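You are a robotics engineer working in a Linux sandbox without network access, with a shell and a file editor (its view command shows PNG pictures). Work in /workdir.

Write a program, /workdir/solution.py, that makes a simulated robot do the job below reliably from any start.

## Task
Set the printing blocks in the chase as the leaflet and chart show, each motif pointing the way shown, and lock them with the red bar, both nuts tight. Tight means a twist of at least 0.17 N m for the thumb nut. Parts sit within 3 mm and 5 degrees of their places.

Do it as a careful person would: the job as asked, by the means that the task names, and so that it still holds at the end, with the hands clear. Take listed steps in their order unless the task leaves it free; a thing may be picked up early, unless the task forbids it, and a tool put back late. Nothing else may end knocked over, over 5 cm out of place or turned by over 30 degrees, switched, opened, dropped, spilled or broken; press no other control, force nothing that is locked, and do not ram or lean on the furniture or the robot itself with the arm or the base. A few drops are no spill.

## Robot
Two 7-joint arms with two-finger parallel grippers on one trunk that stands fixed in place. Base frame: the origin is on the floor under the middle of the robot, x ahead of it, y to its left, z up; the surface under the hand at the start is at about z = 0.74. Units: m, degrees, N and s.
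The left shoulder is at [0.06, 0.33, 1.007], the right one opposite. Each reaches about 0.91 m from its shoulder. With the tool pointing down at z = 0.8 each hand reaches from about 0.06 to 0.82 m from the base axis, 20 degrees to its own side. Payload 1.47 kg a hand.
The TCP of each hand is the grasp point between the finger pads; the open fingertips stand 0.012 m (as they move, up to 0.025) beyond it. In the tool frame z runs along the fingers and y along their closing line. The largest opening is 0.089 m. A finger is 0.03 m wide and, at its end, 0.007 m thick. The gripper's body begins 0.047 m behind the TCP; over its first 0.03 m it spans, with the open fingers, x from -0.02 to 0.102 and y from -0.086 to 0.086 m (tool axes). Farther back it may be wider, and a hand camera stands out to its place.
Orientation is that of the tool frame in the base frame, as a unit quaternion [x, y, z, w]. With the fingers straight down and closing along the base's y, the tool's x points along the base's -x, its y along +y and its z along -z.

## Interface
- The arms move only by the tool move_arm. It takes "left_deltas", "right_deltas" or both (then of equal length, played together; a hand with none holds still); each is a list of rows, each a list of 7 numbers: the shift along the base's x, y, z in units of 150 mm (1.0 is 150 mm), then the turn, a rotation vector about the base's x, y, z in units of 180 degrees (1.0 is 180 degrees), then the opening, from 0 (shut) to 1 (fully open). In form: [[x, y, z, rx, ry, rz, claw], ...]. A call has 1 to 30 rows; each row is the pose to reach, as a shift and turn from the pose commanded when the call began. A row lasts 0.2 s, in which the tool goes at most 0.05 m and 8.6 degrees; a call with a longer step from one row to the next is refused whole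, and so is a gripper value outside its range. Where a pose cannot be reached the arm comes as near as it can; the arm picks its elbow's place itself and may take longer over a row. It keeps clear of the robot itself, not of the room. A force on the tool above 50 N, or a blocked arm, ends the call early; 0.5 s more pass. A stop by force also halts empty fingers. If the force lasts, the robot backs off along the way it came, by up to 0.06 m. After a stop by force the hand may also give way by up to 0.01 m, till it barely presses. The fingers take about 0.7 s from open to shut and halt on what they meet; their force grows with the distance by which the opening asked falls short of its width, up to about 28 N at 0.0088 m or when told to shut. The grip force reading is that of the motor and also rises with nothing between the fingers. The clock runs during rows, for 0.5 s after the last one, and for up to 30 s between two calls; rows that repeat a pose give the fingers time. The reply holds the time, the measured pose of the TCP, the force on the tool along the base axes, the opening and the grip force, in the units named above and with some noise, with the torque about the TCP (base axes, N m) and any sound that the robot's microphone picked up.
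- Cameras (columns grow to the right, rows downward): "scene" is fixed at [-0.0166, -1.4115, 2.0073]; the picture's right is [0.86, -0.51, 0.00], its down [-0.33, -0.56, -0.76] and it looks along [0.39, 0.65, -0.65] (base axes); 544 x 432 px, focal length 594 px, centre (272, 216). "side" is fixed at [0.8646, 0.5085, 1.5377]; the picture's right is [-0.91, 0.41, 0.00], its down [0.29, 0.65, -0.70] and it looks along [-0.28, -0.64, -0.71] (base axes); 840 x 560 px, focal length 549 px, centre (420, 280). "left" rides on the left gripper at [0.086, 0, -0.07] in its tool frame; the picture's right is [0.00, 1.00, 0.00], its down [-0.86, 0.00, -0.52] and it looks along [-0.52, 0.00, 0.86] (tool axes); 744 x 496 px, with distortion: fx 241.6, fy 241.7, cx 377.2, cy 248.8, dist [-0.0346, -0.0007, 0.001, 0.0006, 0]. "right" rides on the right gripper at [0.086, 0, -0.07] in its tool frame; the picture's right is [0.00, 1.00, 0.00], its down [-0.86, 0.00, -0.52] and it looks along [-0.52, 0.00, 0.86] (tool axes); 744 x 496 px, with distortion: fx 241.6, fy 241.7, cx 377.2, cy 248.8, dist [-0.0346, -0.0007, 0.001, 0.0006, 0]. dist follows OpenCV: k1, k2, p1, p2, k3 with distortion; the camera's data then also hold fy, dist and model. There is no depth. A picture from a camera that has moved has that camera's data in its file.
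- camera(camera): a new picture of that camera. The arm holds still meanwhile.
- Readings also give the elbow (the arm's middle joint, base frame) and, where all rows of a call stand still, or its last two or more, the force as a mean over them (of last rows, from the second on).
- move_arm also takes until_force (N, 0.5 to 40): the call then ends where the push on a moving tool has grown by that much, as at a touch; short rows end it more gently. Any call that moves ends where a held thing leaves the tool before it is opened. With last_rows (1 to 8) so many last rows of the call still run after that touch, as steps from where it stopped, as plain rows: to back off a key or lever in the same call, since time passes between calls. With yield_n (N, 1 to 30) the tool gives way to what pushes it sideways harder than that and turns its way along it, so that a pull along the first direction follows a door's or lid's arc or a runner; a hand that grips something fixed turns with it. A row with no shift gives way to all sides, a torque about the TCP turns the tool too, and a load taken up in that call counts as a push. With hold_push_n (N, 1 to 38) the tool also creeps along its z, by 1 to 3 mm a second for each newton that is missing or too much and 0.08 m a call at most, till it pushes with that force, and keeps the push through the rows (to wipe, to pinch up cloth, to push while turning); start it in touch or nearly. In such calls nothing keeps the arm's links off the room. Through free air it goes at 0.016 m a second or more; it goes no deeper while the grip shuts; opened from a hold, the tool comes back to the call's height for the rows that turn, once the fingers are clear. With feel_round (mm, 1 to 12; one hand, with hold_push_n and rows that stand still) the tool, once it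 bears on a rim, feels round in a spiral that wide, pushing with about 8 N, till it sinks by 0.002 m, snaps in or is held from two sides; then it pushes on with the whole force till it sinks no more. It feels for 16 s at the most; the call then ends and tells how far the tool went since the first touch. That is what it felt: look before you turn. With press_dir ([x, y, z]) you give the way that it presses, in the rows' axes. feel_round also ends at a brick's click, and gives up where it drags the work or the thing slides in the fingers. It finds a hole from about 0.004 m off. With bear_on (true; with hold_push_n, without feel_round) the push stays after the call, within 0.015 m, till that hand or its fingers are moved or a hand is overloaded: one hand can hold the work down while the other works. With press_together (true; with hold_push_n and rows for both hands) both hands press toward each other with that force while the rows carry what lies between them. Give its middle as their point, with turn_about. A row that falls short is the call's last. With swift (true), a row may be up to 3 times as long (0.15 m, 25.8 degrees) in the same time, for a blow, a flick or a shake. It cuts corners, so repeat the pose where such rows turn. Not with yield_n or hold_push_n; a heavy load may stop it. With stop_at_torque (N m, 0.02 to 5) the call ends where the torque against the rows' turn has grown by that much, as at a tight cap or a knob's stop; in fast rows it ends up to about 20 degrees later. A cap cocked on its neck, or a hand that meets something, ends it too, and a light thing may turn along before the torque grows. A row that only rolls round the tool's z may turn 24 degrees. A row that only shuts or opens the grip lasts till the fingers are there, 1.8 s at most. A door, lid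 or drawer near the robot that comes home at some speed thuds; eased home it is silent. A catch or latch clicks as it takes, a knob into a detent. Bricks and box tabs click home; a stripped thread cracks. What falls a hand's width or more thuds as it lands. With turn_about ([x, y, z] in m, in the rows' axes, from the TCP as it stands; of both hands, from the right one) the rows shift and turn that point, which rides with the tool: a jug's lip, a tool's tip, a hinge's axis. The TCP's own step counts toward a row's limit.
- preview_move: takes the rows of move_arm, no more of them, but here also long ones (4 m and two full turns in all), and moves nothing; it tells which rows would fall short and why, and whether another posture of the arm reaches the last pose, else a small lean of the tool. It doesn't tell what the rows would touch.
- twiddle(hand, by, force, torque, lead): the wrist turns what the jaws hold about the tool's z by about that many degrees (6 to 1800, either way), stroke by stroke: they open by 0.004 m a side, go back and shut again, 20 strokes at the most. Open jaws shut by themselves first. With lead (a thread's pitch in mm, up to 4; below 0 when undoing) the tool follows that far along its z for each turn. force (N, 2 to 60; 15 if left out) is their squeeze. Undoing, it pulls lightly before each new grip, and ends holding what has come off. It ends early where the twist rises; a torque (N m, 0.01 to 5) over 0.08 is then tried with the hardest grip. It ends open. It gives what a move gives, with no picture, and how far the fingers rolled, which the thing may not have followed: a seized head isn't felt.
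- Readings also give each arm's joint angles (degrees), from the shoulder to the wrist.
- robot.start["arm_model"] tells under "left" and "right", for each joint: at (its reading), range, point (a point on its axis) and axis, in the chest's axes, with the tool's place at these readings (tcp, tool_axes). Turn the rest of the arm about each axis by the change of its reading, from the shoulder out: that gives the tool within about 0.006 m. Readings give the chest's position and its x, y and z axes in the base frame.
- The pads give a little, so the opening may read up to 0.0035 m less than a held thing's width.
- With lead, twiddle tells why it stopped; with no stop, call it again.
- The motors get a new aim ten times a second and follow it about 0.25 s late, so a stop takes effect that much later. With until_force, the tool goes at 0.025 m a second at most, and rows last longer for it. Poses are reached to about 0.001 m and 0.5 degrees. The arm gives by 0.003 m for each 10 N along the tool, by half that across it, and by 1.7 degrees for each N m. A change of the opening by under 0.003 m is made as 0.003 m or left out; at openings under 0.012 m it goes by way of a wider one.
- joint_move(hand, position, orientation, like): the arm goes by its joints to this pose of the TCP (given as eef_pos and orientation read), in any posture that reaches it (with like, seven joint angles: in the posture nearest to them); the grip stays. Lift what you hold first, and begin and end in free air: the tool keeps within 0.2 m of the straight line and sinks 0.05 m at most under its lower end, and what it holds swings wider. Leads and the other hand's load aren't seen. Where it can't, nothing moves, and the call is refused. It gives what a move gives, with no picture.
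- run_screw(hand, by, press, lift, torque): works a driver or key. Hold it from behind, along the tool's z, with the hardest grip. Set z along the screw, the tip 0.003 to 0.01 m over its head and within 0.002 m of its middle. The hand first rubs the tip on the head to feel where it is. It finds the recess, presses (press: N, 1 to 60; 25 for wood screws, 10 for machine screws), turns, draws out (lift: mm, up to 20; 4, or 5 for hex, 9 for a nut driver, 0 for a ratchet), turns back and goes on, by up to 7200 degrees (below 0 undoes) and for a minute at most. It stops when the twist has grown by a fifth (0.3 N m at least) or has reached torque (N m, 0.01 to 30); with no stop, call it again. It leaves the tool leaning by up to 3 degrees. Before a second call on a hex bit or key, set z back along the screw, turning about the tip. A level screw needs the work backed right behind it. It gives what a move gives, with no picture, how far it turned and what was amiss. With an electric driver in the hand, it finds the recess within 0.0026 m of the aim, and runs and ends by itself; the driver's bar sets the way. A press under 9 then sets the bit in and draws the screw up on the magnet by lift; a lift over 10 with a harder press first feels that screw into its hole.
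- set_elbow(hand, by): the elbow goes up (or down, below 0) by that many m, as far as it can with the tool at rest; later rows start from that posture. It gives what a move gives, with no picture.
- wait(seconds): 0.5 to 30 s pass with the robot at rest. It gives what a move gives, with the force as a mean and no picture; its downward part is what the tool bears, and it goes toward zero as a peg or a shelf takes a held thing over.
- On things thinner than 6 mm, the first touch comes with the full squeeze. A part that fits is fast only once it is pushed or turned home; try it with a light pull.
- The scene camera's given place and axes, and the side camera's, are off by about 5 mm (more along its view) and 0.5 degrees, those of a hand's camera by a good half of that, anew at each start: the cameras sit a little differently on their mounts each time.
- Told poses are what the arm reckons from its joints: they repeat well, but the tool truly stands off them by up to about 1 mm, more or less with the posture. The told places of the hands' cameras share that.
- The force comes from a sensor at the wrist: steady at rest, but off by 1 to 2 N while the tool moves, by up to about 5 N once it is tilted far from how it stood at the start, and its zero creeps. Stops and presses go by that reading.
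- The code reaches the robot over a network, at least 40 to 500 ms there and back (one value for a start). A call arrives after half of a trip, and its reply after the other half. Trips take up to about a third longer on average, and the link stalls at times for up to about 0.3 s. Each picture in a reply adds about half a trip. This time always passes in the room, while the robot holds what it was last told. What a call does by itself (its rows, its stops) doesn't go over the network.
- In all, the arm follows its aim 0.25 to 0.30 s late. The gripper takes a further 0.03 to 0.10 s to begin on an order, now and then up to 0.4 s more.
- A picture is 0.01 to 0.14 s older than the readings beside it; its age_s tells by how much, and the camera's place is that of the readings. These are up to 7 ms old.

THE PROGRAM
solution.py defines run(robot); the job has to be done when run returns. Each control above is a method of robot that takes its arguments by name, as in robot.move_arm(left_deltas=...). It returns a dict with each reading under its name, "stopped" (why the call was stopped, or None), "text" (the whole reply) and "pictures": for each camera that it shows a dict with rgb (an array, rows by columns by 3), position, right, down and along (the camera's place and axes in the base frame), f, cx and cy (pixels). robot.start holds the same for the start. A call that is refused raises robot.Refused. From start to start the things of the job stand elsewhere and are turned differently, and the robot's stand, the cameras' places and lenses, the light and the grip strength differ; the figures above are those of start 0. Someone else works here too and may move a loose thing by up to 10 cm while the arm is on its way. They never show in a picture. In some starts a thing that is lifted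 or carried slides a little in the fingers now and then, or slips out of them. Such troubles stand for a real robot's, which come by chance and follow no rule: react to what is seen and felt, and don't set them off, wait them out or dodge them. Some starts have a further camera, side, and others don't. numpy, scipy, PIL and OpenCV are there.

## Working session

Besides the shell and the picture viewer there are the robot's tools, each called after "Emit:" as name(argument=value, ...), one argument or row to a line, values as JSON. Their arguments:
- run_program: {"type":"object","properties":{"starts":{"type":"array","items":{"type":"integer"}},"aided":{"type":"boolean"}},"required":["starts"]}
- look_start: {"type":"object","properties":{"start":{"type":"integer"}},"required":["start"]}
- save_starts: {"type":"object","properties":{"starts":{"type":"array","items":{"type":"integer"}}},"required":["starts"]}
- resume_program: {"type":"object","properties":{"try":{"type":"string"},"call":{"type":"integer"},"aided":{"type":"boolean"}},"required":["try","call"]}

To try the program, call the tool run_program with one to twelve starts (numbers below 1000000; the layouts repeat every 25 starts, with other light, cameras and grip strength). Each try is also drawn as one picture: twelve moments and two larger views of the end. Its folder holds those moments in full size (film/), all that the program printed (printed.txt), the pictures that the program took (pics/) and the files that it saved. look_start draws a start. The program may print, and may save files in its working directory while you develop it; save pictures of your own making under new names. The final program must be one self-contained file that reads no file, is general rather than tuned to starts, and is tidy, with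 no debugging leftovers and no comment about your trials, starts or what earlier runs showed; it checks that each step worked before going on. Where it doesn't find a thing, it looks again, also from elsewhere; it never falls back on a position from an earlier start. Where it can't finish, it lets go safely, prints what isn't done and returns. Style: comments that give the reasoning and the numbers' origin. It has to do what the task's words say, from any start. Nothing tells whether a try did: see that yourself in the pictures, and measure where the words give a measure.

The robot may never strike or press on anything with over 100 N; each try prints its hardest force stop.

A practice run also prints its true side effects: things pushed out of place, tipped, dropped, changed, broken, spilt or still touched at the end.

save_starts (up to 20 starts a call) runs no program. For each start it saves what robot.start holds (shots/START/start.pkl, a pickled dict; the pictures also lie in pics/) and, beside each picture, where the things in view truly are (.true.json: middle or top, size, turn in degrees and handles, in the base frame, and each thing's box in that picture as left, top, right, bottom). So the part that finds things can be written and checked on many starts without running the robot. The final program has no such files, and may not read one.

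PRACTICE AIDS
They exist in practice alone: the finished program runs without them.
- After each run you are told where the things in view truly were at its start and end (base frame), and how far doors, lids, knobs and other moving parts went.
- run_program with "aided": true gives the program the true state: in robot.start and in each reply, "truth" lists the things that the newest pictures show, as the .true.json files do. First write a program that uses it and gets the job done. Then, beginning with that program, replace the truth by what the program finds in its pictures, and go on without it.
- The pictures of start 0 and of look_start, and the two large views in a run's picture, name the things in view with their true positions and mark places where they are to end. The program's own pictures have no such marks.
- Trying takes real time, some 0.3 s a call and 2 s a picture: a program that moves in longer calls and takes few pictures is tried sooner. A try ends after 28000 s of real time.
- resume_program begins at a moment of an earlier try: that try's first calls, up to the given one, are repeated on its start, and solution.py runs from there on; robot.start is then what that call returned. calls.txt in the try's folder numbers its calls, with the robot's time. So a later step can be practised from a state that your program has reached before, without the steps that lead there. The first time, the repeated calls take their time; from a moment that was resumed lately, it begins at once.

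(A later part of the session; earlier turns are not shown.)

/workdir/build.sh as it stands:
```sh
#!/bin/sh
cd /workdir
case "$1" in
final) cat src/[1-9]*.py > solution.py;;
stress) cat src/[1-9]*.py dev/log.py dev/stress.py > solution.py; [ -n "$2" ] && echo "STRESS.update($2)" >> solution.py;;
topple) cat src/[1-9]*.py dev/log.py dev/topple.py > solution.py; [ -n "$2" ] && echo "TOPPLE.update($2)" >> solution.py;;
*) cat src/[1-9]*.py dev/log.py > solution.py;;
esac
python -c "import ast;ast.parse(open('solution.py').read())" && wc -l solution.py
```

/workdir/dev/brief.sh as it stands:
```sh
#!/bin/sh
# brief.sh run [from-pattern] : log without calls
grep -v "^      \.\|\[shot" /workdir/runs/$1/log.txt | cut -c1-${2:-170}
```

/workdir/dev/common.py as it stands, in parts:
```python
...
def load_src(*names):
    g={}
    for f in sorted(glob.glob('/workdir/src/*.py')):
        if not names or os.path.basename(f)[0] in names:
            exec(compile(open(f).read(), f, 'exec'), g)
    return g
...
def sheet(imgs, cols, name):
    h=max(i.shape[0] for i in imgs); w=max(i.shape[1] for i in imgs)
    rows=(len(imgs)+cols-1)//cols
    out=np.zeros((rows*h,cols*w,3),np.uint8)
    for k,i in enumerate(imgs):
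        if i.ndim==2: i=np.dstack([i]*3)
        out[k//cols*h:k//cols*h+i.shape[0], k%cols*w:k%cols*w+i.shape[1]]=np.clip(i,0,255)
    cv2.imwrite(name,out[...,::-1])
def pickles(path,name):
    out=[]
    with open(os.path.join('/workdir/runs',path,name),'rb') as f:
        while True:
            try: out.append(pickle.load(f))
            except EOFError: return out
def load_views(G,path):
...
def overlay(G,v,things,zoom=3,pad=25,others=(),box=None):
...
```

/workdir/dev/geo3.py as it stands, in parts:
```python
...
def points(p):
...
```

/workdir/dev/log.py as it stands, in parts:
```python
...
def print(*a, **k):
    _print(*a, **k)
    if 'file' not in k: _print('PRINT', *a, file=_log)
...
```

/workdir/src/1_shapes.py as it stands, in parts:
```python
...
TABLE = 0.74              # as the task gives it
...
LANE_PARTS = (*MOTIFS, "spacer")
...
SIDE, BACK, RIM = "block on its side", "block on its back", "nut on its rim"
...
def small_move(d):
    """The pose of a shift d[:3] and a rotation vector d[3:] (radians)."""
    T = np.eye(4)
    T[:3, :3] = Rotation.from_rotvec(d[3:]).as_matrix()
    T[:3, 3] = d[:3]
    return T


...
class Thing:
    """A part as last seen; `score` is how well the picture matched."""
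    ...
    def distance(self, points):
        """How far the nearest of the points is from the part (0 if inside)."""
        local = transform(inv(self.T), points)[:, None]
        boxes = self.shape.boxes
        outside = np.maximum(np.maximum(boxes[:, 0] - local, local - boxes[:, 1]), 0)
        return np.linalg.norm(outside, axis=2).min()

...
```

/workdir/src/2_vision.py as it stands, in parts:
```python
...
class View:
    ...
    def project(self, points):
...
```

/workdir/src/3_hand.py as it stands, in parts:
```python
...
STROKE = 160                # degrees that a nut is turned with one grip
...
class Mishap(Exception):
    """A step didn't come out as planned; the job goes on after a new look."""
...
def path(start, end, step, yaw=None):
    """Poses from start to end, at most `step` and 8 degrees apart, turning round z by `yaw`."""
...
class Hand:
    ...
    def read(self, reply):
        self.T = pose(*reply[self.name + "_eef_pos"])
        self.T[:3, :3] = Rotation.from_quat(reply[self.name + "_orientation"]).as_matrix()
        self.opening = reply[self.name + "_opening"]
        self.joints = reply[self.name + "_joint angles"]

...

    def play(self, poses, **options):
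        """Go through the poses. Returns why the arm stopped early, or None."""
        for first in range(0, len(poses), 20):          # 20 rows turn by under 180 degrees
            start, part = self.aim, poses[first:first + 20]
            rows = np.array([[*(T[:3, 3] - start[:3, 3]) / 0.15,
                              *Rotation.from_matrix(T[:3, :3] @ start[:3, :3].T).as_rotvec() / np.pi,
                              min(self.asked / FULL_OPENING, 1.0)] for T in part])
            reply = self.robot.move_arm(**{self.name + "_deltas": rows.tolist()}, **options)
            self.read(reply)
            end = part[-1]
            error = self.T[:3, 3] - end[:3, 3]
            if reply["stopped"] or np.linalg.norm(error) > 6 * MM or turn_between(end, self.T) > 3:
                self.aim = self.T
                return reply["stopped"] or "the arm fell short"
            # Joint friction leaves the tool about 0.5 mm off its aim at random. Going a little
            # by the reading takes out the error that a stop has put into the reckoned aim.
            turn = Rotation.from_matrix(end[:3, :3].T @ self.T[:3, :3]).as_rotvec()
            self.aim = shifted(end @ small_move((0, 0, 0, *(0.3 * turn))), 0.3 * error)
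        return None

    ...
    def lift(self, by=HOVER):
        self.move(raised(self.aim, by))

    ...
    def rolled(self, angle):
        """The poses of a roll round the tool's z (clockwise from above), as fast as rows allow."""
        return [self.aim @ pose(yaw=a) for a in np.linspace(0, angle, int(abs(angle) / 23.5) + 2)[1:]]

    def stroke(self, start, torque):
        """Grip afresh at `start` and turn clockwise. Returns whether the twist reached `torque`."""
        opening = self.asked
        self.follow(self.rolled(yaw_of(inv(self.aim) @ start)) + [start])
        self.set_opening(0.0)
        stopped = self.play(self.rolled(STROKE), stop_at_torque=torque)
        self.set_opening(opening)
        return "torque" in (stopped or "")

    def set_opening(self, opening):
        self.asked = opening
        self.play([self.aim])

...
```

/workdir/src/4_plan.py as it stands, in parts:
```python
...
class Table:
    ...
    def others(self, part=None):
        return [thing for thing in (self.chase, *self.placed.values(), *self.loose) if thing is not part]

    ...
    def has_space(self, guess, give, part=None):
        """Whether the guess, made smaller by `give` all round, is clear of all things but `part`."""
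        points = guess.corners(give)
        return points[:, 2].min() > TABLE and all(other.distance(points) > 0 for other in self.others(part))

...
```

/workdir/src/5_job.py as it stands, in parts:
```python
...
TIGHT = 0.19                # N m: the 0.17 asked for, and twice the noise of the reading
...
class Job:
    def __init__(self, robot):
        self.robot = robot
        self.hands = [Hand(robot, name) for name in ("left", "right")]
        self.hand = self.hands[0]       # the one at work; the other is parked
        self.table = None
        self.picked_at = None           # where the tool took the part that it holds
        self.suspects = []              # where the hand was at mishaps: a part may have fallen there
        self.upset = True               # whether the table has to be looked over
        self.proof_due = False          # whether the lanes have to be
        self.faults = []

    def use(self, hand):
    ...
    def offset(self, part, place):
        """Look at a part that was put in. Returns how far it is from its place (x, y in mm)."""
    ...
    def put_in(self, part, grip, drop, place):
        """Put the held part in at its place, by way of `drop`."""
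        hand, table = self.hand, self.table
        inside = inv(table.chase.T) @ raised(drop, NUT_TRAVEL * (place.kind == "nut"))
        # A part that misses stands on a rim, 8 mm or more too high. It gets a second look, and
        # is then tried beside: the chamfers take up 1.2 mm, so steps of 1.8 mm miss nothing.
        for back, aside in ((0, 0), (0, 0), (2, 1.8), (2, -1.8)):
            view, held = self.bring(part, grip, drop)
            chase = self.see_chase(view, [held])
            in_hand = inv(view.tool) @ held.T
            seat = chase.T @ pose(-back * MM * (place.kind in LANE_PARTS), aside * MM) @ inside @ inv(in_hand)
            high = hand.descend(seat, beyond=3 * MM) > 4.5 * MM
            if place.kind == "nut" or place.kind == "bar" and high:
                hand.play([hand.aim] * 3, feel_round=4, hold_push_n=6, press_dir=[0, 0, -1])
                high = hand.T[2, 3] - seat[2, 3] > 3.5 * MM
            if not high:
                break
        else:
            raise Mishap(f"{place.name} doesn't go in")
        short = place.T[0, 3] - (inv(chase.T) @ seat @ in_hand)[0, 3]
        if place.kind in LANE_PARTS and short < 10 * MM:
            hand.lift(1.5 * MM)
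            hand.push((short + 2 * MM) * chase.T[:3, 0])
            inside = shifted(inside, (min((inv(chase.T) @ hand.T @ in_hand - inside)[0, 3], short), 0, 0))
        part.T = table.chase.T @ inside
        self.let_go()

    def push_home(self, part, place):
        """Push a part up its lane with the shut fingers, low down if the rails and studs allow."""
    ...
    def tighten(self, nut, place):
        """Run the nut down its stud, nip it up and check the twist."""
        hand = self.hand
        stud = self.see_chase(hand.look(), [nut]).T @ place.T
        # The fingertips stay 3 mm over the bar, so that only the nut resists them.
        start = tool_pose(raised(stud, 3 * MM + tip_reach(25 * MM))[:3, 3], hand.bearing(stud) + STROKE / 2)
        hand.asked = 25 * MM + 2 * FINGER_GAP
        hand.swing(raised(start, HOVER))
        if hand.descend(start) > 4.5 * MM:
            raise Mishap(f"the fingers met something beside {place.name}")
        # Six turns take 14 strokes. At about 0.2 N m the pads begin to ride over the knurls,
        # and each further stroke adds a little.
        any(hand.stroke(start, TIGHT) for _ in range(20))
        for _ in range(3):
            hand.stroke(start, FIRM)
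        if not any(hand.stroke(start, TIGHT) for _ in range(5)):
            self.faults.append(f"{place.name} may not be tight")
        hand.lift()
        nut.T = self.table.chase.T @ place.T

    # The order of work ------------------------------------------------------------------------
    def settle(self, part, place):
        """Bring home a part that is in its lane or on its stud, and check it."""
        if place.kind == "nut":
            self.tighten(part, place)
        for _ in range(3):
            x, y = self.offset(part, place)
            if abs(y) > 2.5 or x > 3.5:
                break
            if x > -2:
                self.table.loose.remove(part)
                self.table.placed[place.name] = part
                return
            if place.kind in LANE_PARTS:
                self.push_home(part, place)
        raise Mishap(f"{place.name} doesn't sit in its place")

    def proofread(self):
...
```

```bash
cd /workdir && grep -A62 -m1 "^  tighten" runs/021_start36/log.txt | grep -v "= stroke" | cut -c1-118 | sed 's/^ *//; s/move r //; s/ e1.*//'; echo; grep -A42 -m1 "^  tighten" runs/020_start34/log.txt | grep -v "= stroke" | cut -c1-118| sed 's/^ *//; s/move . //; s/ e1.*//'
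```

```text
tighten nut(523.9 -15.0 763.6 y-0.2 t0.0) the left nut
[shot 219 right call 920 ]
fit chase [219] pre 0.48 score 0.66 (700.0 -99.7 738.6 y-0.1 t0.0) d [-1.6  1.  -1.4] [0.  0.  0.2]
.921 1646s [524.4 -13.9 869.5] h20.0 o32.8 g0 F [0.1, 0.3, -0.1] tz0.000 [ 31  23   3 103  -1  54  15]
.922 1648s join r [521.7 -14.3 870.5] h114.2 o32.8 g0 F [-0.2, 0.0, -0.4] tz-0.010 [ 31  23   4 104  -2  54 -79]
.923 1650s [522.3 -14.4 829.0] h114.2 o32.8 g0 F [0.0, 0.0, -0.5] tz0.000 [ 33  26   2 106  -1  48 -79] e
.924 1654s [522.6 -14.7 784.1] h114.2 o32.8 g0 F [-0.1, 0.2, -0.1] tz0.000 [ 32  31   2 107  -1  43 -79] 
= descend -0.5 0.0s
.925 1655s [522.6 -14.6 784.3] h114.2 o32.8 g0 F [-0.1, 0.2, -0.1] tz0.010 [ 32  31   2 107  -1  43 -79] 
.926 1656s [522.6 -14.8 784.2] h114.2 o24.4 g25 F [0.4, -0.4, -0.1] tz0.000 [ 33  31   2 107  -2  42 -79]
.927 1658s [522.5 -14.6 783.9] h-45.6 o24.4 g25 F [0.3, 0.4, -0.2] tz0.030 [ 59  34 -28 106  22  45  65] 
.928 1659s [522.5 -14.7 783.9] h-45.5 o33.6 g0 F [0.1, 0.3, -0.3] tz0.010 [ 59  34 -28 106  22  45  65] e
.929 1662s [522.0 -15.0 784.5] h114.6 o33.6 g0 F [0.2, 0.0, -0.5] tz0.000 [ 32  31   2 107  -2  42 -79] e
.930 1663s [522.5 -14.5 784.7] h114.6 o24.8 g25 F [2.1, 1.0, -0.5] tz0.030 [ 32  31   2 107  -2  42 -79] 
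.931 1665s [522.8 -14.9 784.4] h-45.8 o24.8 g26 F [3.3, 0.9, -0.4] tz0.040 [ 60  34 -28 106  22  45  66] 
.932 1666s [521.7 -14.6 785.6] h-45.8 o33.6 g0 F [0.0, 0.0, -0.3] tz0.010 [ 60  34 -28 106  22  45  66] e
.933 1668s [521.8 -13.9 784.7] h114.4 o33.2 g0 F [0.1, 0.0, -0.3] tz0.000 [ 33  31   2 107  -1  43 -79] e
.934 1669s [522.4 -14.1 784.7] h114.4 o24.8 g25 F [-0.1, 0.8, 0.0] tz0.020 [ 33  31   2 106  -1  43 -79] 
.935 1671s [523.2 -15.3 784.5] h-45.9 o24.8 g25 F [2.8, 0.2, -0.4] tz0.020 [ 59  34 -28 106  22  45  66] 
.936 1672s [521.7 -14.7 784.4] h-45.5 o33.6 g0 F [0.1, -0.1, -0.3] tz0.000 [ 59  34 -27 106  22  45  65] 
.937 1675s [521.8 -14.1 784.8] h114.4 o33.6 g0 F [-0.2, 0.0, -0.4] tz0.000 [ 32  31   3 107  -2  42 -79] 
.938 1676s [522.2 -13.9 784.9] h114.4 o24.8 g25 F [1.5, 0.8, -0.3] tz0.020 [ 32  31   3 107  -2  42 -79] 
.939 1678s [523.1 -15.6 784.5] h-45.8 o24.8 g25 F [3.9, -0.2, -0.2] tz0.030 [ 60  34 -29 106  22  45  65]
.940 1679s [523.1 -15.6 784.5] h-45.8 o33.6 g0 F [0.2, 0.1, -0.6] tz0.010 [ 60  35 -29 106  22  45  65] e
.941 1682s [521.3 -14.1 784.5] h114.3 o33.6 g0 F [0.0, 0.0, -0.3] tz0.010 [ 32  31   2 107  -1  42 -79] e
.942 1683s [521.8 -13.5 784.8] h114.3 o24.8 g24 F [2.4, 1.2, -0.4] tz0.000 [ 32  31   2 107  -1  42 -79] 
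.943 1685s [523.5 -15.9 784.6] h-45.6 o24.8 g25 F [2.7, -2.3, -0.4] tz0.030 [ 58  34 -27 106  22  44  65]
.944 1686s [521.3 -13.6 784.6] h-45.6 o32.8 g0 F [0.0, 0.0, -0.5] tz0.000 [ 59  34 -27 106  22  44  66] e
.945 1688s [521.8 -14.3 785.1] h114.4 o32.8 g0 F [0.1, 0.1, -0.3] tz0.000 [ 33  31   2 107  -2  42 -79] e
.946 1689s [522.1 -13.9 785.0] h114.2 o24.8 g25 F [2.9, 0.8, -0.6] tz0.000 [ 33  31   2 107  -2  42 -79] 
.947 1692s [523.2 -15.6 784.8] h-45.8 o24.8 g24 F [3.2, -0.5, -0.4] tz0.030 [ 59  34 -28 106  22  44  66]
.948 1693s [521.4 -14.1 784.7] h-45.8 o33.6 g0 F [0.1, -0.1, -0.3] tz0.010 [ 59  34 -27 106  22  45  66] 
.949 1695s [521.3 -13.5 784.5] h114.5 o33.6 g0 F [0.0, -0.1, -0.4] tz0.000 [ 33  31   2 107  -1  42 -79] 
.950 1696s [522.0 -13.5 784.8] h114.5 o24.8 g24 F [2.4, 1.1, -0.4] tz0.010 [ 33  31   2 107  -1  42 -79] 
.951 1699s [523.6 -16.1 784.6] h-45.6 o24.8 g25 F [4.3, -0.2, -0.4] tz0.030 [ 59  34 -27 106  21  44  66]
.952 1700s [523.6 -16.1 784.5] h-45.5 o32.8 g0 F [-0.2, -0.2, -0.4] tz0.010 [ 58  34 -27 106  21  44  65]
.953 1703s [520.8 -13.7 784.3] h114.4 o32.8 g0 F [0.2, 0.0, -0.5] tz0.000 [ 31  31   4 107  -3  42 -78] e
.954 1704s [521.9 -13.2 784.8] h114.3 o24.8 g25 F [2.7, 1.5, -0.4] tz-0.010 [ 31  31   4 107  -3  42 -78]
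.955 1706s [523.7 -15.8 784.4] h-45.9 o24.8 g25 F [5.8, -2.3, -0.4] tz0.020 [ 58  34 -26 107  20  44  67]
.956 1707s [523.7 -15.8 784.4] h-46.1 o33.6 g0 F [0.3, -0.1, -0.4] tz0.000 [ 58  34 -26 107  20  44  67] 
.957 1710s [519.7 -13.0 784.7] h114.4 o33.6 g0 F [0.1, 0.0, -0.6] tz0.020 [ 30  31   5 107  -4  43 -77] e
.958 1711s [521.4 -12.5 785.2] h114.4 o24.4 g25 F [3.9, 2.0, -0.6] tz0.010 [ 30  31   5 107  -4  42 -77] 
.959 1713s [524.3 -16.6 785.0] h-45.7 o24.4 g24 F [5.2, -2.6, -0.5] tz0.040 [ 57  34 -25 106  19  44  67]
.960 1714s [524.3 -16.6 785.0] h-45.8 o33.6 g0 F [-0.1, 0.2, -0.5] tz0.020 [ 57  34 -25 106  19  44  67] 
.961 1717s [519.6 -12.2 784.6] h114.4 o33.6 g0 F [0.0, 0.1, -0.5] tz0.020 [ 29  31   6 107  -5  42 -76] e
.962 1718s [521.0 -11.4 785.0] h114.3 o24.8 g25 F [3.6, 2.0, -0.5] tz0.010 [ 29  31   6 107  -5  42 -76] 
.963 1720s [524.4 -16.9 784.7] h-45.9 o24.4 g25 F [9.7, -2.5, -0.4] tz0.010 [ 56  33 -24 107  18  43  68]
.964 1722s [524.5 -16.9 784.7] h-46.2 o33.6 g0 F [0.2, 0.2, -0.4] tz0.010 [ 56  33 -24 107  18  43  68] e
.965 1724s [518.0 -12.0 784.3] h114.5 o33.6 g0 F [-0.2, -0.3, -0.3] tz0.010 [ 28  31   7 107  -6  42 -76]
.966 1725s [520.6 -11.0 785.1] h114.5 o24.4 g25 F [5.0, 2.9, -0.4] tz0.020 [ 28  31   7 107  -6  42 -76] 
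.967 1727s [524.8 -17.6 785.1] h-45.9 o24.4 g25 F [9.0, -4.7, -0.6] tz0.000 [ 55  33 -23 107  17  43  69]
.968 1728s [524.9 -17.6 785.1] h-45.9 o33.6 g0 F [0.1, -0.2, -0.6] tz0.000 [ 55  33 -23 107  17  43  69] 

tighten nut(523.2 -15.1 763.6 y-0.1 t0.0) the left nut
[shot 116 right call 486 ]
fit chase [116] pre 0.82 score 0.73 (700.0 -100.6 739.3 y-0.1 t0.0) d [-1.1 -0.3 -0.7] [-0.   0.  -0.1]
.487 983s [522.0 -14.9 869.6] h39.7 o32.5 g0 F [0.6, -0.5, -1.0] tz0.000 [ 33  22   1 105  -1  52  -5]
.488 986s join r [522.5 -15.1 870.1] h114.1 o32.5 g0 F [0.8, -0.6, -0.7] tz0.000 [ 32  23   2 104  -1  54 -79] e
.489 987s [521.9 -15.6 830.6] h114.6 o32.5 g0 F [0.6, -0.4, -1.0] tz0.000 [ 32  26   3 106  -2  48 -79] e
.490 992s [522.3 -15.1 785.1] h114.6 o32.5 g0 F [0.6, -0.8, -0.8] tz0.010 [ 32  31   3 107  -2  43 -79] e
= descend -0.3 0.0s
.491 993s [522.3 -15.1 785.4] h114.1 o32.5 g0 F [0.6, -0.8, -1.1] tz0.010 [ 32  31   3 107  -2  43 -78] e
.492 994s [522.5 -15.0 785.4] h114.1 o24.5 g28 F [1.0, -0.5, -1.0] tz0.020 [ 32  31   3 107  -2  43 -78] 
.493 997s [522.8 -15.8 785.0] h-46.2 o24.5 g28 F [3.0, -1.4, -0.9] tz0.030 [ 60  34 -29 106  22  45  66] 
.494 998s [522.0 -15.3 785.8] h-45.6 o33.3 g0 F [0.8, -0.8, -1.1] tz-0.010 [ 60  34 -28 106  22  45  66] 
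.495 1000s [522.2 -14.9 786.0] h114.5 o33.3 g0 F [0.6, -0.5, -1.2] tz0.000 [ 32  31   3 107  -2  42 -79] 
.496 1002s [522.2 -14.9 785.7] h114.4 o24.8 g28 F [1.1, -0.2, -1.2] tz0.000 [ 32  31   3 107  -2  42 -79]
.497 1004s [522.9 -15.8 785.2] h-46.2 o24.8 g28 F [3.5, -1.3, -1.1] tz0.020 [ 60  34 -29 106  22  45  66]
.498 1005s [521.9 -15.3 785.3] h-45.6 o33.6 g0 F [0.8, -0.6, -1.0] tz0.000 [ 60  34 -29 106  22  45  65] 
.499 1008s [521.8 -14.8 785.9] h114.2 o33.6 g0 F [0.6, -0.6, -1.0] tz0.000 [ 32  31   3 106  -2  43 -78] 
.500 1009s [522.1 -14.7 785.3] h114.2 o24.8 g28 F [2.2, 0.3, -0.8] tz0.000 [ 32  31   3 106  -2  43 -78] 
.501 1012s [523.0 -15.7 784.8] h-45.9 o24.8 g28 F [3.2, -1.1, -1.3] tz0.030 [ 60  34 -28 106  22  45  65]
.502 1013s [521.8 -15.4 785.2] h-45.9 o33.3 g0 F [0.6, -0.5, -1.1] tz0.000 [ 60  34 -28 106  22  45  66] 
.503 1015s [521.6 -14.6 785.7] h114.7 o33.3 g0 F [0.6, -0.5, -1.2] tz0.010 [ 31  31   3 107  -2  43 -79] 
.504 1017s [521.9 -14.4 785.7] h114.5 o24.8 g28 F [1.7, 0.1, -1.2] tz0.010 [ 32  31   3 107  -2  43 -78] 
.505 1019s [523.4 -16.1 785.5] h-45.6 o24.8 g28 F [3.7, -0.9, -1.0] tz0.030 [ 60  34 -28 106  22  45  65]
.506 1021s [521.8 -14.4 785.5] h-45.6 o33.6 g0 F [0.7, -0.5, -1.2] tz0.000 [ 60  34 -28 106  22  45  65] 
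.507 1023s [522.3 -15.2 785.3] h114.2 o33.6 g0 F [0.7, -0.4, -1.2] tz0.010 [ 32  31   2 107  -2  42 -79] 
.508 1024s [522.3 -15.0 785.2] h114.2 o24.8 g28 F [1.4, -0.2, -1.3] tz0.020 [ 32  31   2 107  -2  42 -79]
.509 1027s [522.7 -15.7 784.9] h-46.0 o24.8 g28 F [3.5, -1.2, -0.9] tz0.020 [ 60  35 -29 106  23  45  65]
.510 1028s [522.0 -15.0 785.6] h-45.5 o33.3 g0 F [0.5, -0.3, -1.1] tz0.010 [ 60  34 -29 106  22  45  65] 
.511 1031s [521.8 -14.7 785.2] h114.2 o33.3 g0 F [0.7, -0.2, -1.2] tz0.010 [ 32  31   3 107  -2  42 -79] 
.512 1032s [522.2 -14.6 785.2] h114.2 o24.8 g28 F [2.1, 0.7, -1.1] tz0.040 [ 32  31   3 107  -2  42 -79] 
.513 1034s [523.1 -15.9 784.9] h-45.7 o24.8 g28 F [4.9, -0.6, -1.2] tz0.020 [ 60  34 -29 106  23  45  65]
.514 1036s [523.1 -15.9 784.8] h-45.7 o33.6 g0 F [0.8, -0.4, -1.2] tz0.000 [ 60  35 -29 106  23  45  65] 
.515 1039s [521.1 -14.4 785.5] h114.1 o33.6 g0 F [1.0, -0.3, -1.4] tz0.010 [ 33  31   2 107  -1  42 -79] 
.516 1040s [522.2 -14.2 785.8] h114.1 o24.5 g28 F [2.9, 1.0, -1.2] tz-0.010 [ 33  31   2 107  -1  42 -79]
.517 1042s [523.3 -16.5 785.5] h-45.8 o24.5 g28 F [5.1, -1.2, -1.2] tz0.020 [ 60  34 -29 106  23  45  65]
.518 1044s [520.9 -15.1 785.5] h-45.8 o33.3 g0 F [0.9, -0.5, -1.1] tz0.000 [ 60  34 -29 107  23  45  65] 
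```

```bash
cd /workdir && dev/brief.sh 021_start36 900 | sed -n '/work_on the left nut/,$p' | grep -v "fit chase\|stroke 0.19 False\|stroke 0.3\|TRUE\|overview\|look_round\|fit leaf\|fit tulip" | cut -c1-150; grep -n "look_round" -A14 runs/021_start36/log.txt | grep shot | awk '{print $3}' | tail -24 | tr '\n' ' '
```

```text
  work_on the left nut
   = next_move direct True cost 0.6 right nut(465.0 -301.4 738.3 y-0.5 t0.0) lean 0 width 25 drop (523.9 -15.0 758.0 y-0.2 t0.0) 1.2s
  pick nut(465.0 -301.4 738.3 y-0.5 t0.0) 
      fit nut [217] pre 0.90 score 0.82 (466.3 -300.2 738.0 y-1.7 t0.0) d [-0.2 -0.2 -0.3] [ 0.   0.  -0.7]
   = descend -0.3 0.0s
  put_in nut(466.3 -300.2 738.0 y-1.7 t0.0)   the left nut
      held nut [218] 0.75 a2.0 z-1.3 c0.1 
   = descend -2.0 0.0s
  settle nut(523.9 -15.0 763.6 y-0.2 t0.0) the left nut
  tighten nut(523.9 -15.0 763.6 y-0.2 t0.0) the left nut
   = descend -0.5 0.0s
PRINT the left nut: the arm fell short
  get_clear
  survey
   = find_loose ['nut', 'nut on its rim'] nu(780,-464,740 t0)0.52 1.8s
   = find_strays ['nut', 'nut on its rim'] nu(780,-464,740 t0)0.52 2.1s
   = find_strays ['nut', 'nut on its rim'] nu(780,-464,740 t0)0.52 1.6s
   = find_loose ['nut', 'nut on its rim'] nu(781,-464,737 t0)0.59 4.7s
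   = find_strays ['nut', 'nut on its rim'] nu(781,-464,737 t0)0.59 2.1s
   = find_strays ['nut', 'nut on its rim'] nu(781,-464,737 t0)0.59 1.7s
  proofread
  work_on the left nut
   = next_move direct True cost 2.3 right nut(780.8 -464.2 737.4 y-0.5 t0.0) lean 12 width 25 drop (523.9 -15.0 758.0 y59.8 t0.0) 1.2s
  pick nut(780.8 -464.2 737.4 y-0.5 t0.0) 
      fit nut [256] pre 0.92 score 1.00 (779.8 -464.2 737.5 y-1.0 t0.0) d [0.5 0.  0.1] [ 0.  0. -0.]
   = descend -0.1 0.0s
  put_in nut(779.8 -464.2 737.5 y-1.0 t0.0)   the left nut
      held nut [257] 0.86 a-0.0 z0.3 c-0.1 
   = descend 7.2 0.0s
      held nut [258] 0.47 a-0.5 z-7.3 c-0.6 SLID
   = descend 4.4 0.0s
PRINT the left nut: the arm fell short
  get_clear
  survey
   = find_loose ['nut', 'nut on its rim'] nu(465,-9,738 t0)0.52 1.8s
   = find_strays ['nut', 'nut on its rim'] nu(465,-9,738 t0)0.52 2.2s
   = find_strays ['nut', 'nut on its rim'] nu(465,-9,738 t0)0.52 1.8s
   = find_loose ['nut', 'nut on its rim'] nu(465,-9,737 t0)0.59 4.4s
   = find_strays ['nut', 'nut on its rim'] nu(465,-9,737 t0)0.59 2.2s
   = find_strays ['nut', 'nut on its rim'] nu(465,-9,737 t0)0.59 1.6s
  proofread
  work_on the left nut
   = next_move direct True cost 0.3 right nut(465.1 -8.7 737.3 y-0.1 t0.0) lean 0 width 25 drop (523.9 -15.0 758.0 y-0.2 t0.0) 1.4s
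  pick nut(465.1 -8.7 737.3 y-0.1 t0.0) 
      fit nut [295] pre 0.91 score 0.88 (464.9 -8.3 737.1 y-2.0 t0.0) d [-0.3  0.4 -0.2] [ 0.   0.  -1.3]
   = descend 0.4 0.0s
  put_in nut(464.9 -8.3 737.1 y-2.0 t0.0)   the left nut
      held nut [296] 0.72 a0.7 z-1.3 c0.0 
   = descend 5.5 0.0s
      held nut [297] 0.76 a-0.3 z-8.4 c0.3 SLID
   = descend 3.8 0.0s
  settle nut(523.9 -15.0 763.6 y-0.2 t0.0) the left nut
  tighten nut(523.9 -15.0 763.6 y-0.2 t0.0) the left nut
   = descend 0.3 0.0s
   = stroke 0.19 True 0.0s
   = stroke 0.19 True 0.0s
  offset nut(523.9 -15.0 758.0 y-0.2 t0.0) the left nut
      fit nut [299] pre 1.00 score 0.58 (522.3 -13.2 757.3 y-0.1 t0.0) d [-0.1  1.  -0. ] [-0.  0. -0.]
   = offset [-0.1  1. ] 0.0s
  work_on the right nut
PRINT the right nut: no part for it is within reach
  get_clear
  survey
   = find_loose ['nut', 'nut on its rim']  1.8s
   = find_strays [] nu(522,-15,766 t1)0.73 2.0s
  proofread
  work_on the right nut
   = next_move direct True cost 0.7 right nut(522.5 -15.0 766.4 y0.6 t0.7) lean 0 width 25 drop (523.3 -185.0 758.0 y-0.2 t0.0) 1.3s
  pick nut(522.5 -15.0 766.4 y0.6 t0.7) 
      fit nut [312] pre 0.90 score 0.79 (522.6 -15.3 766.0 y0.1 t1.7) d [ 0.1 -0.2 -0.3] [0.1 1.  0. ]
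   = descend -0.3 0.0s
  put_in nut(522.6 -15.3 766.0 y0.1 t1.7)   the right nut
      held nut [313] 0.81 a1.0 z-0.5 c-0.0 
   = descend 0.4 0.0s
  settle nut(523.3 -185.0 763.6 y-0.2 t0.0) the right nut
  tighten nut(523.3 -185.0 763.6 y-0.2 t0.0) the right nut
   = descend 0.1 0.0s
   = stroke 0.19 True 0.0s
   = stroke 0.19 True 0.0s
  offset nut(523.3 -185.0 758.0 y-0.2 t0.0) the right nut
      fit nut [315] pre 1.00 score 0.86 (523.0 -182.8 756.5 y-0.0 t0.0) d [ 0.3  1.8 -0.1] [-0.  0.  0.]
   = offset [0.3 1.8] 0.0s
  get_clear
PRINT Done. 
248 249 250 252 253 254 255 267 268 269 271 272 273 274 287 288 289 291 292 293 294 308 309 310 
```

```bash
cd /workdir && cat > dev/t18.py <<'E'
import sys; sys.path.insert(0,'dev')
from common import *
G=load_src('1','2','3','4'); globals().update(G)
vs=load_views(G,'021_start36')
ims=[]
def crop(n,p,r=45,z=4):
    v=vs[n]; uv=v.project(np.array([p]))[0].astype(int)
    return cv2.resize(v.rgb[max(uv[1]-r,0):uv[1]+r,max(uv[0]-r,0):uv[0]+r],None,fx=z,fy=z,interpolation=cv2.INTER_CUBIC)
fs=pickles('021_start36','fits.pkl')
for f in fs:
    if len(f['shots'])==1 and not f.get('held') and (f['kind'].startswith('spacer') or f['kind'] in (SIDE,BACK) or f['kind']=='nut' and f['shots'][0] in (217,256,315)) and f['score']>.3:
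        print(f['kind'],f['shots'],'%.2f'%f['score'],np.round(f['T'][:3,3]*1000))
        ims.append(overlay(G,vs[f['shots'][0]],[Thing(f['kind'],f['T'])],zoom=3,pad=12))
for n in range(24,28): ims.append(crop(n,(.465,-.3,.75),35,4))
sheet(ims,6,'/tmp/a.png')
E
python dev/t18.py
```

```text
spacer [8] 0.80 [579. 161. 739.]
spacer on its edge [52] 0.58 [554. 145. 740.]
block on its back [74] 0.75 [628. 125. 739.]
block on its side [100] 0.64 [630. 125. 738.]
block on its side [154] 0.55 [ 429. -230.  737.]
spacer [164] 0.59 [554. 152. 738.]
spacer [166] 0.69 [675. -70. 746.]
spacer [167] 0.70 [691. -69. 746.]
spacer [168] 0.85 [ 560. -275.  739.]
spacer [170] 0.76 [ 675. -193.  746.]
spacer [171] 0.82 [ 691. -192.  747.]
nut [217] 0.82 [ 466. -300.  738.]
nut [256] 1.00 [ 780. -464.  738.]
nut [315] 0.86 [ 523. -183.  757.]
```

View /tmp/a.png

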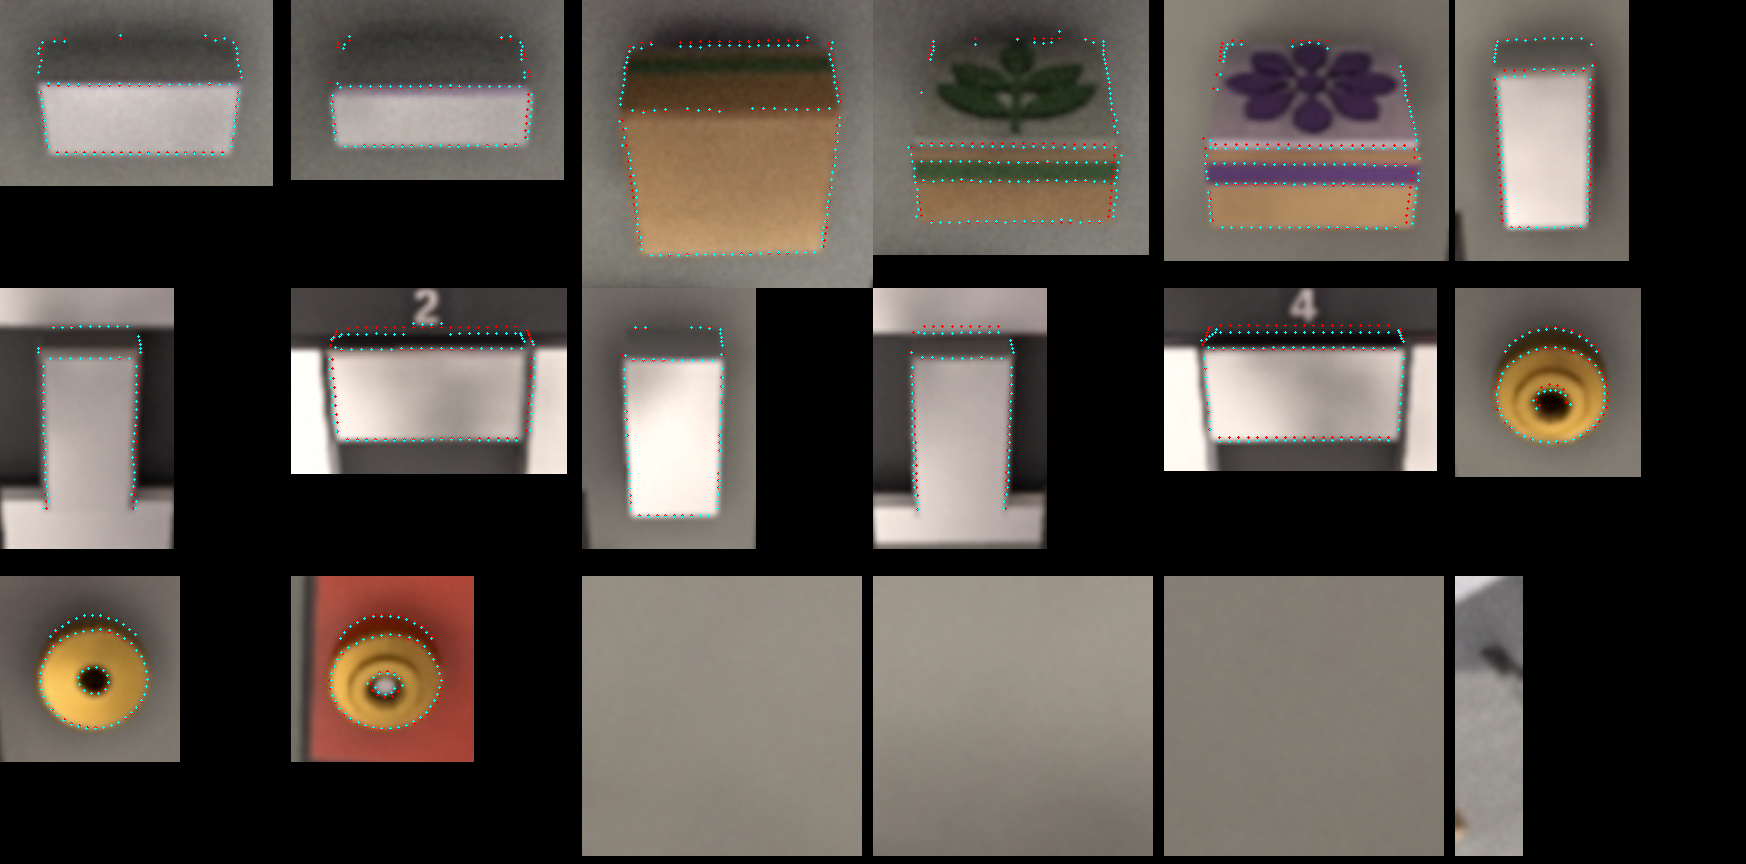

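```bash
cd /workdir && python - <<'E'
def sub(path, old, new, count=1):
    s=open(path).read(); assert s.count(old)>=1, (path, old); open(path,'w').write(s.replace(old,new,count))
p='src/3_hand.py'
sub(p,'''    def play(self, poses, **options):
        """Go through the poses. Returns why the arm stopped early, or None."""''','''    def play(self, poses, trust=0.3, **options):
        """Go through the poses. Returns why the arm stopped early, or None.

        Joint friction leaves the tool about 0.5 mm off its aim at random. Going by the reading
        in the share `trust` takes out the error that a stop has put into the reckoned aim. What
        the fingers grip may pull the tool off its aim, so then the reading isn't trusted.
        """''')
sub(p,'''            # Joint friction leaves the tool about 0.5 mm off its aim at random. Going a little
            # by the reading takes out the error that a stop has put into the reckoned aim.
''','')
sub(p,'''small_move((0, 0, 0, *(0.3 * turn))), 0.3 * error)''','''small_move((0, 0, 0, *(trust * turn))), trust * error)''')
sub(p,'''self.play(self.rolled(STROKE), stop_at_torque=torque)''','''self.play(self.rolled(STROKE), trust=0, stop_at_torque=torque)''')
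sub(p,'''        self.asked = opening
        self.play([self.aim])''','''        self.asked = opening
        self.play([self.aim], trust=0)''')
p='src/4_plan.py'
sub(p,'''        return points[:, 2].min() > TABLE and all(other.distance(points) > 0 for other in self.others(part))''',
'''        others = [other for other in self.others(part) if (guess.kind, other.kind) != ("nut", "chase")]     # studs
        return points[:, 2].min() > TABLE and all(other.distance(points) > 0 for other in others)''')
p='src/5_job.py'
sub(p,'''hand.play([hand.aim] * 3, feel_round=4''','''hand.play([hand.aim] * 3, trust=1, feel_round=4''')
sub(p,'''        self.faults = []
''','''        self.faults = set()
''')
sub(p,'''        if not any(hand.stroke(start, TIGHT) for _ in range(5)):
            self.faults.append(f"{place.name} may not be tight")
        hand.lift()
        nut.T = self.table.chase.T @ place.T
''','''        tight = any(hand.stroke(start, TIGHT) for _ in range(5))
        hand.lift()
        nut.T = self.table.chase.T @ place.T
        return tight
''')
sub(p,'''        """Run the nut down its stud, nip it up and check the twist."""''','''        """Run the nut down its stud and nip it up. Returns whether it then resists as it should."""''')
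sub(p,'''        if place.kind == "nut":
            self.tighten(part, place)
        for _ in range(3):
            x, y = self.offset(part, place)
            if abs(y) > 2.5 or x > 3.5:
                break
            if x > -2:
                self.table.loose.remove(part)
                self.table.placed[place.name] = part
                return
            if place.kind in LANE_PARTS:
                self.push_home(part, place)
        raise Mishap(f"{place.name} doesn't sit in its place")
''','''        tight = place.kind != "nut" or self.tighten(part, place)
        x, y = self.offset(part, place)
        for _ in range(3):
            if place.kind in LANE_PARTS and x < -2 and abs(y) < 3:
                self.push_home(part, place)
                x, y = self.offset(part, place)
        # A picture tells the place to about 1.5 mm; a part that has missed it is much farther off.
        if max(abs(x), abs(y)) > 3.5:
            raise Mishap(f"{place.name} doesn't sit in its place")
        self.table.loose.remove(part)
        self.table.placed[place.name] = part
        if not tight:
            self.faults.append(f"{place.name} may not be tight")
''')
sub(p,'''        self.faults = set()
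''','''        self.faults = []
''')
E
./build.sh && python -c "import solution" && rm -f log.txt; cp -r src backup/src_007
```

```text
1572 solution.py
```

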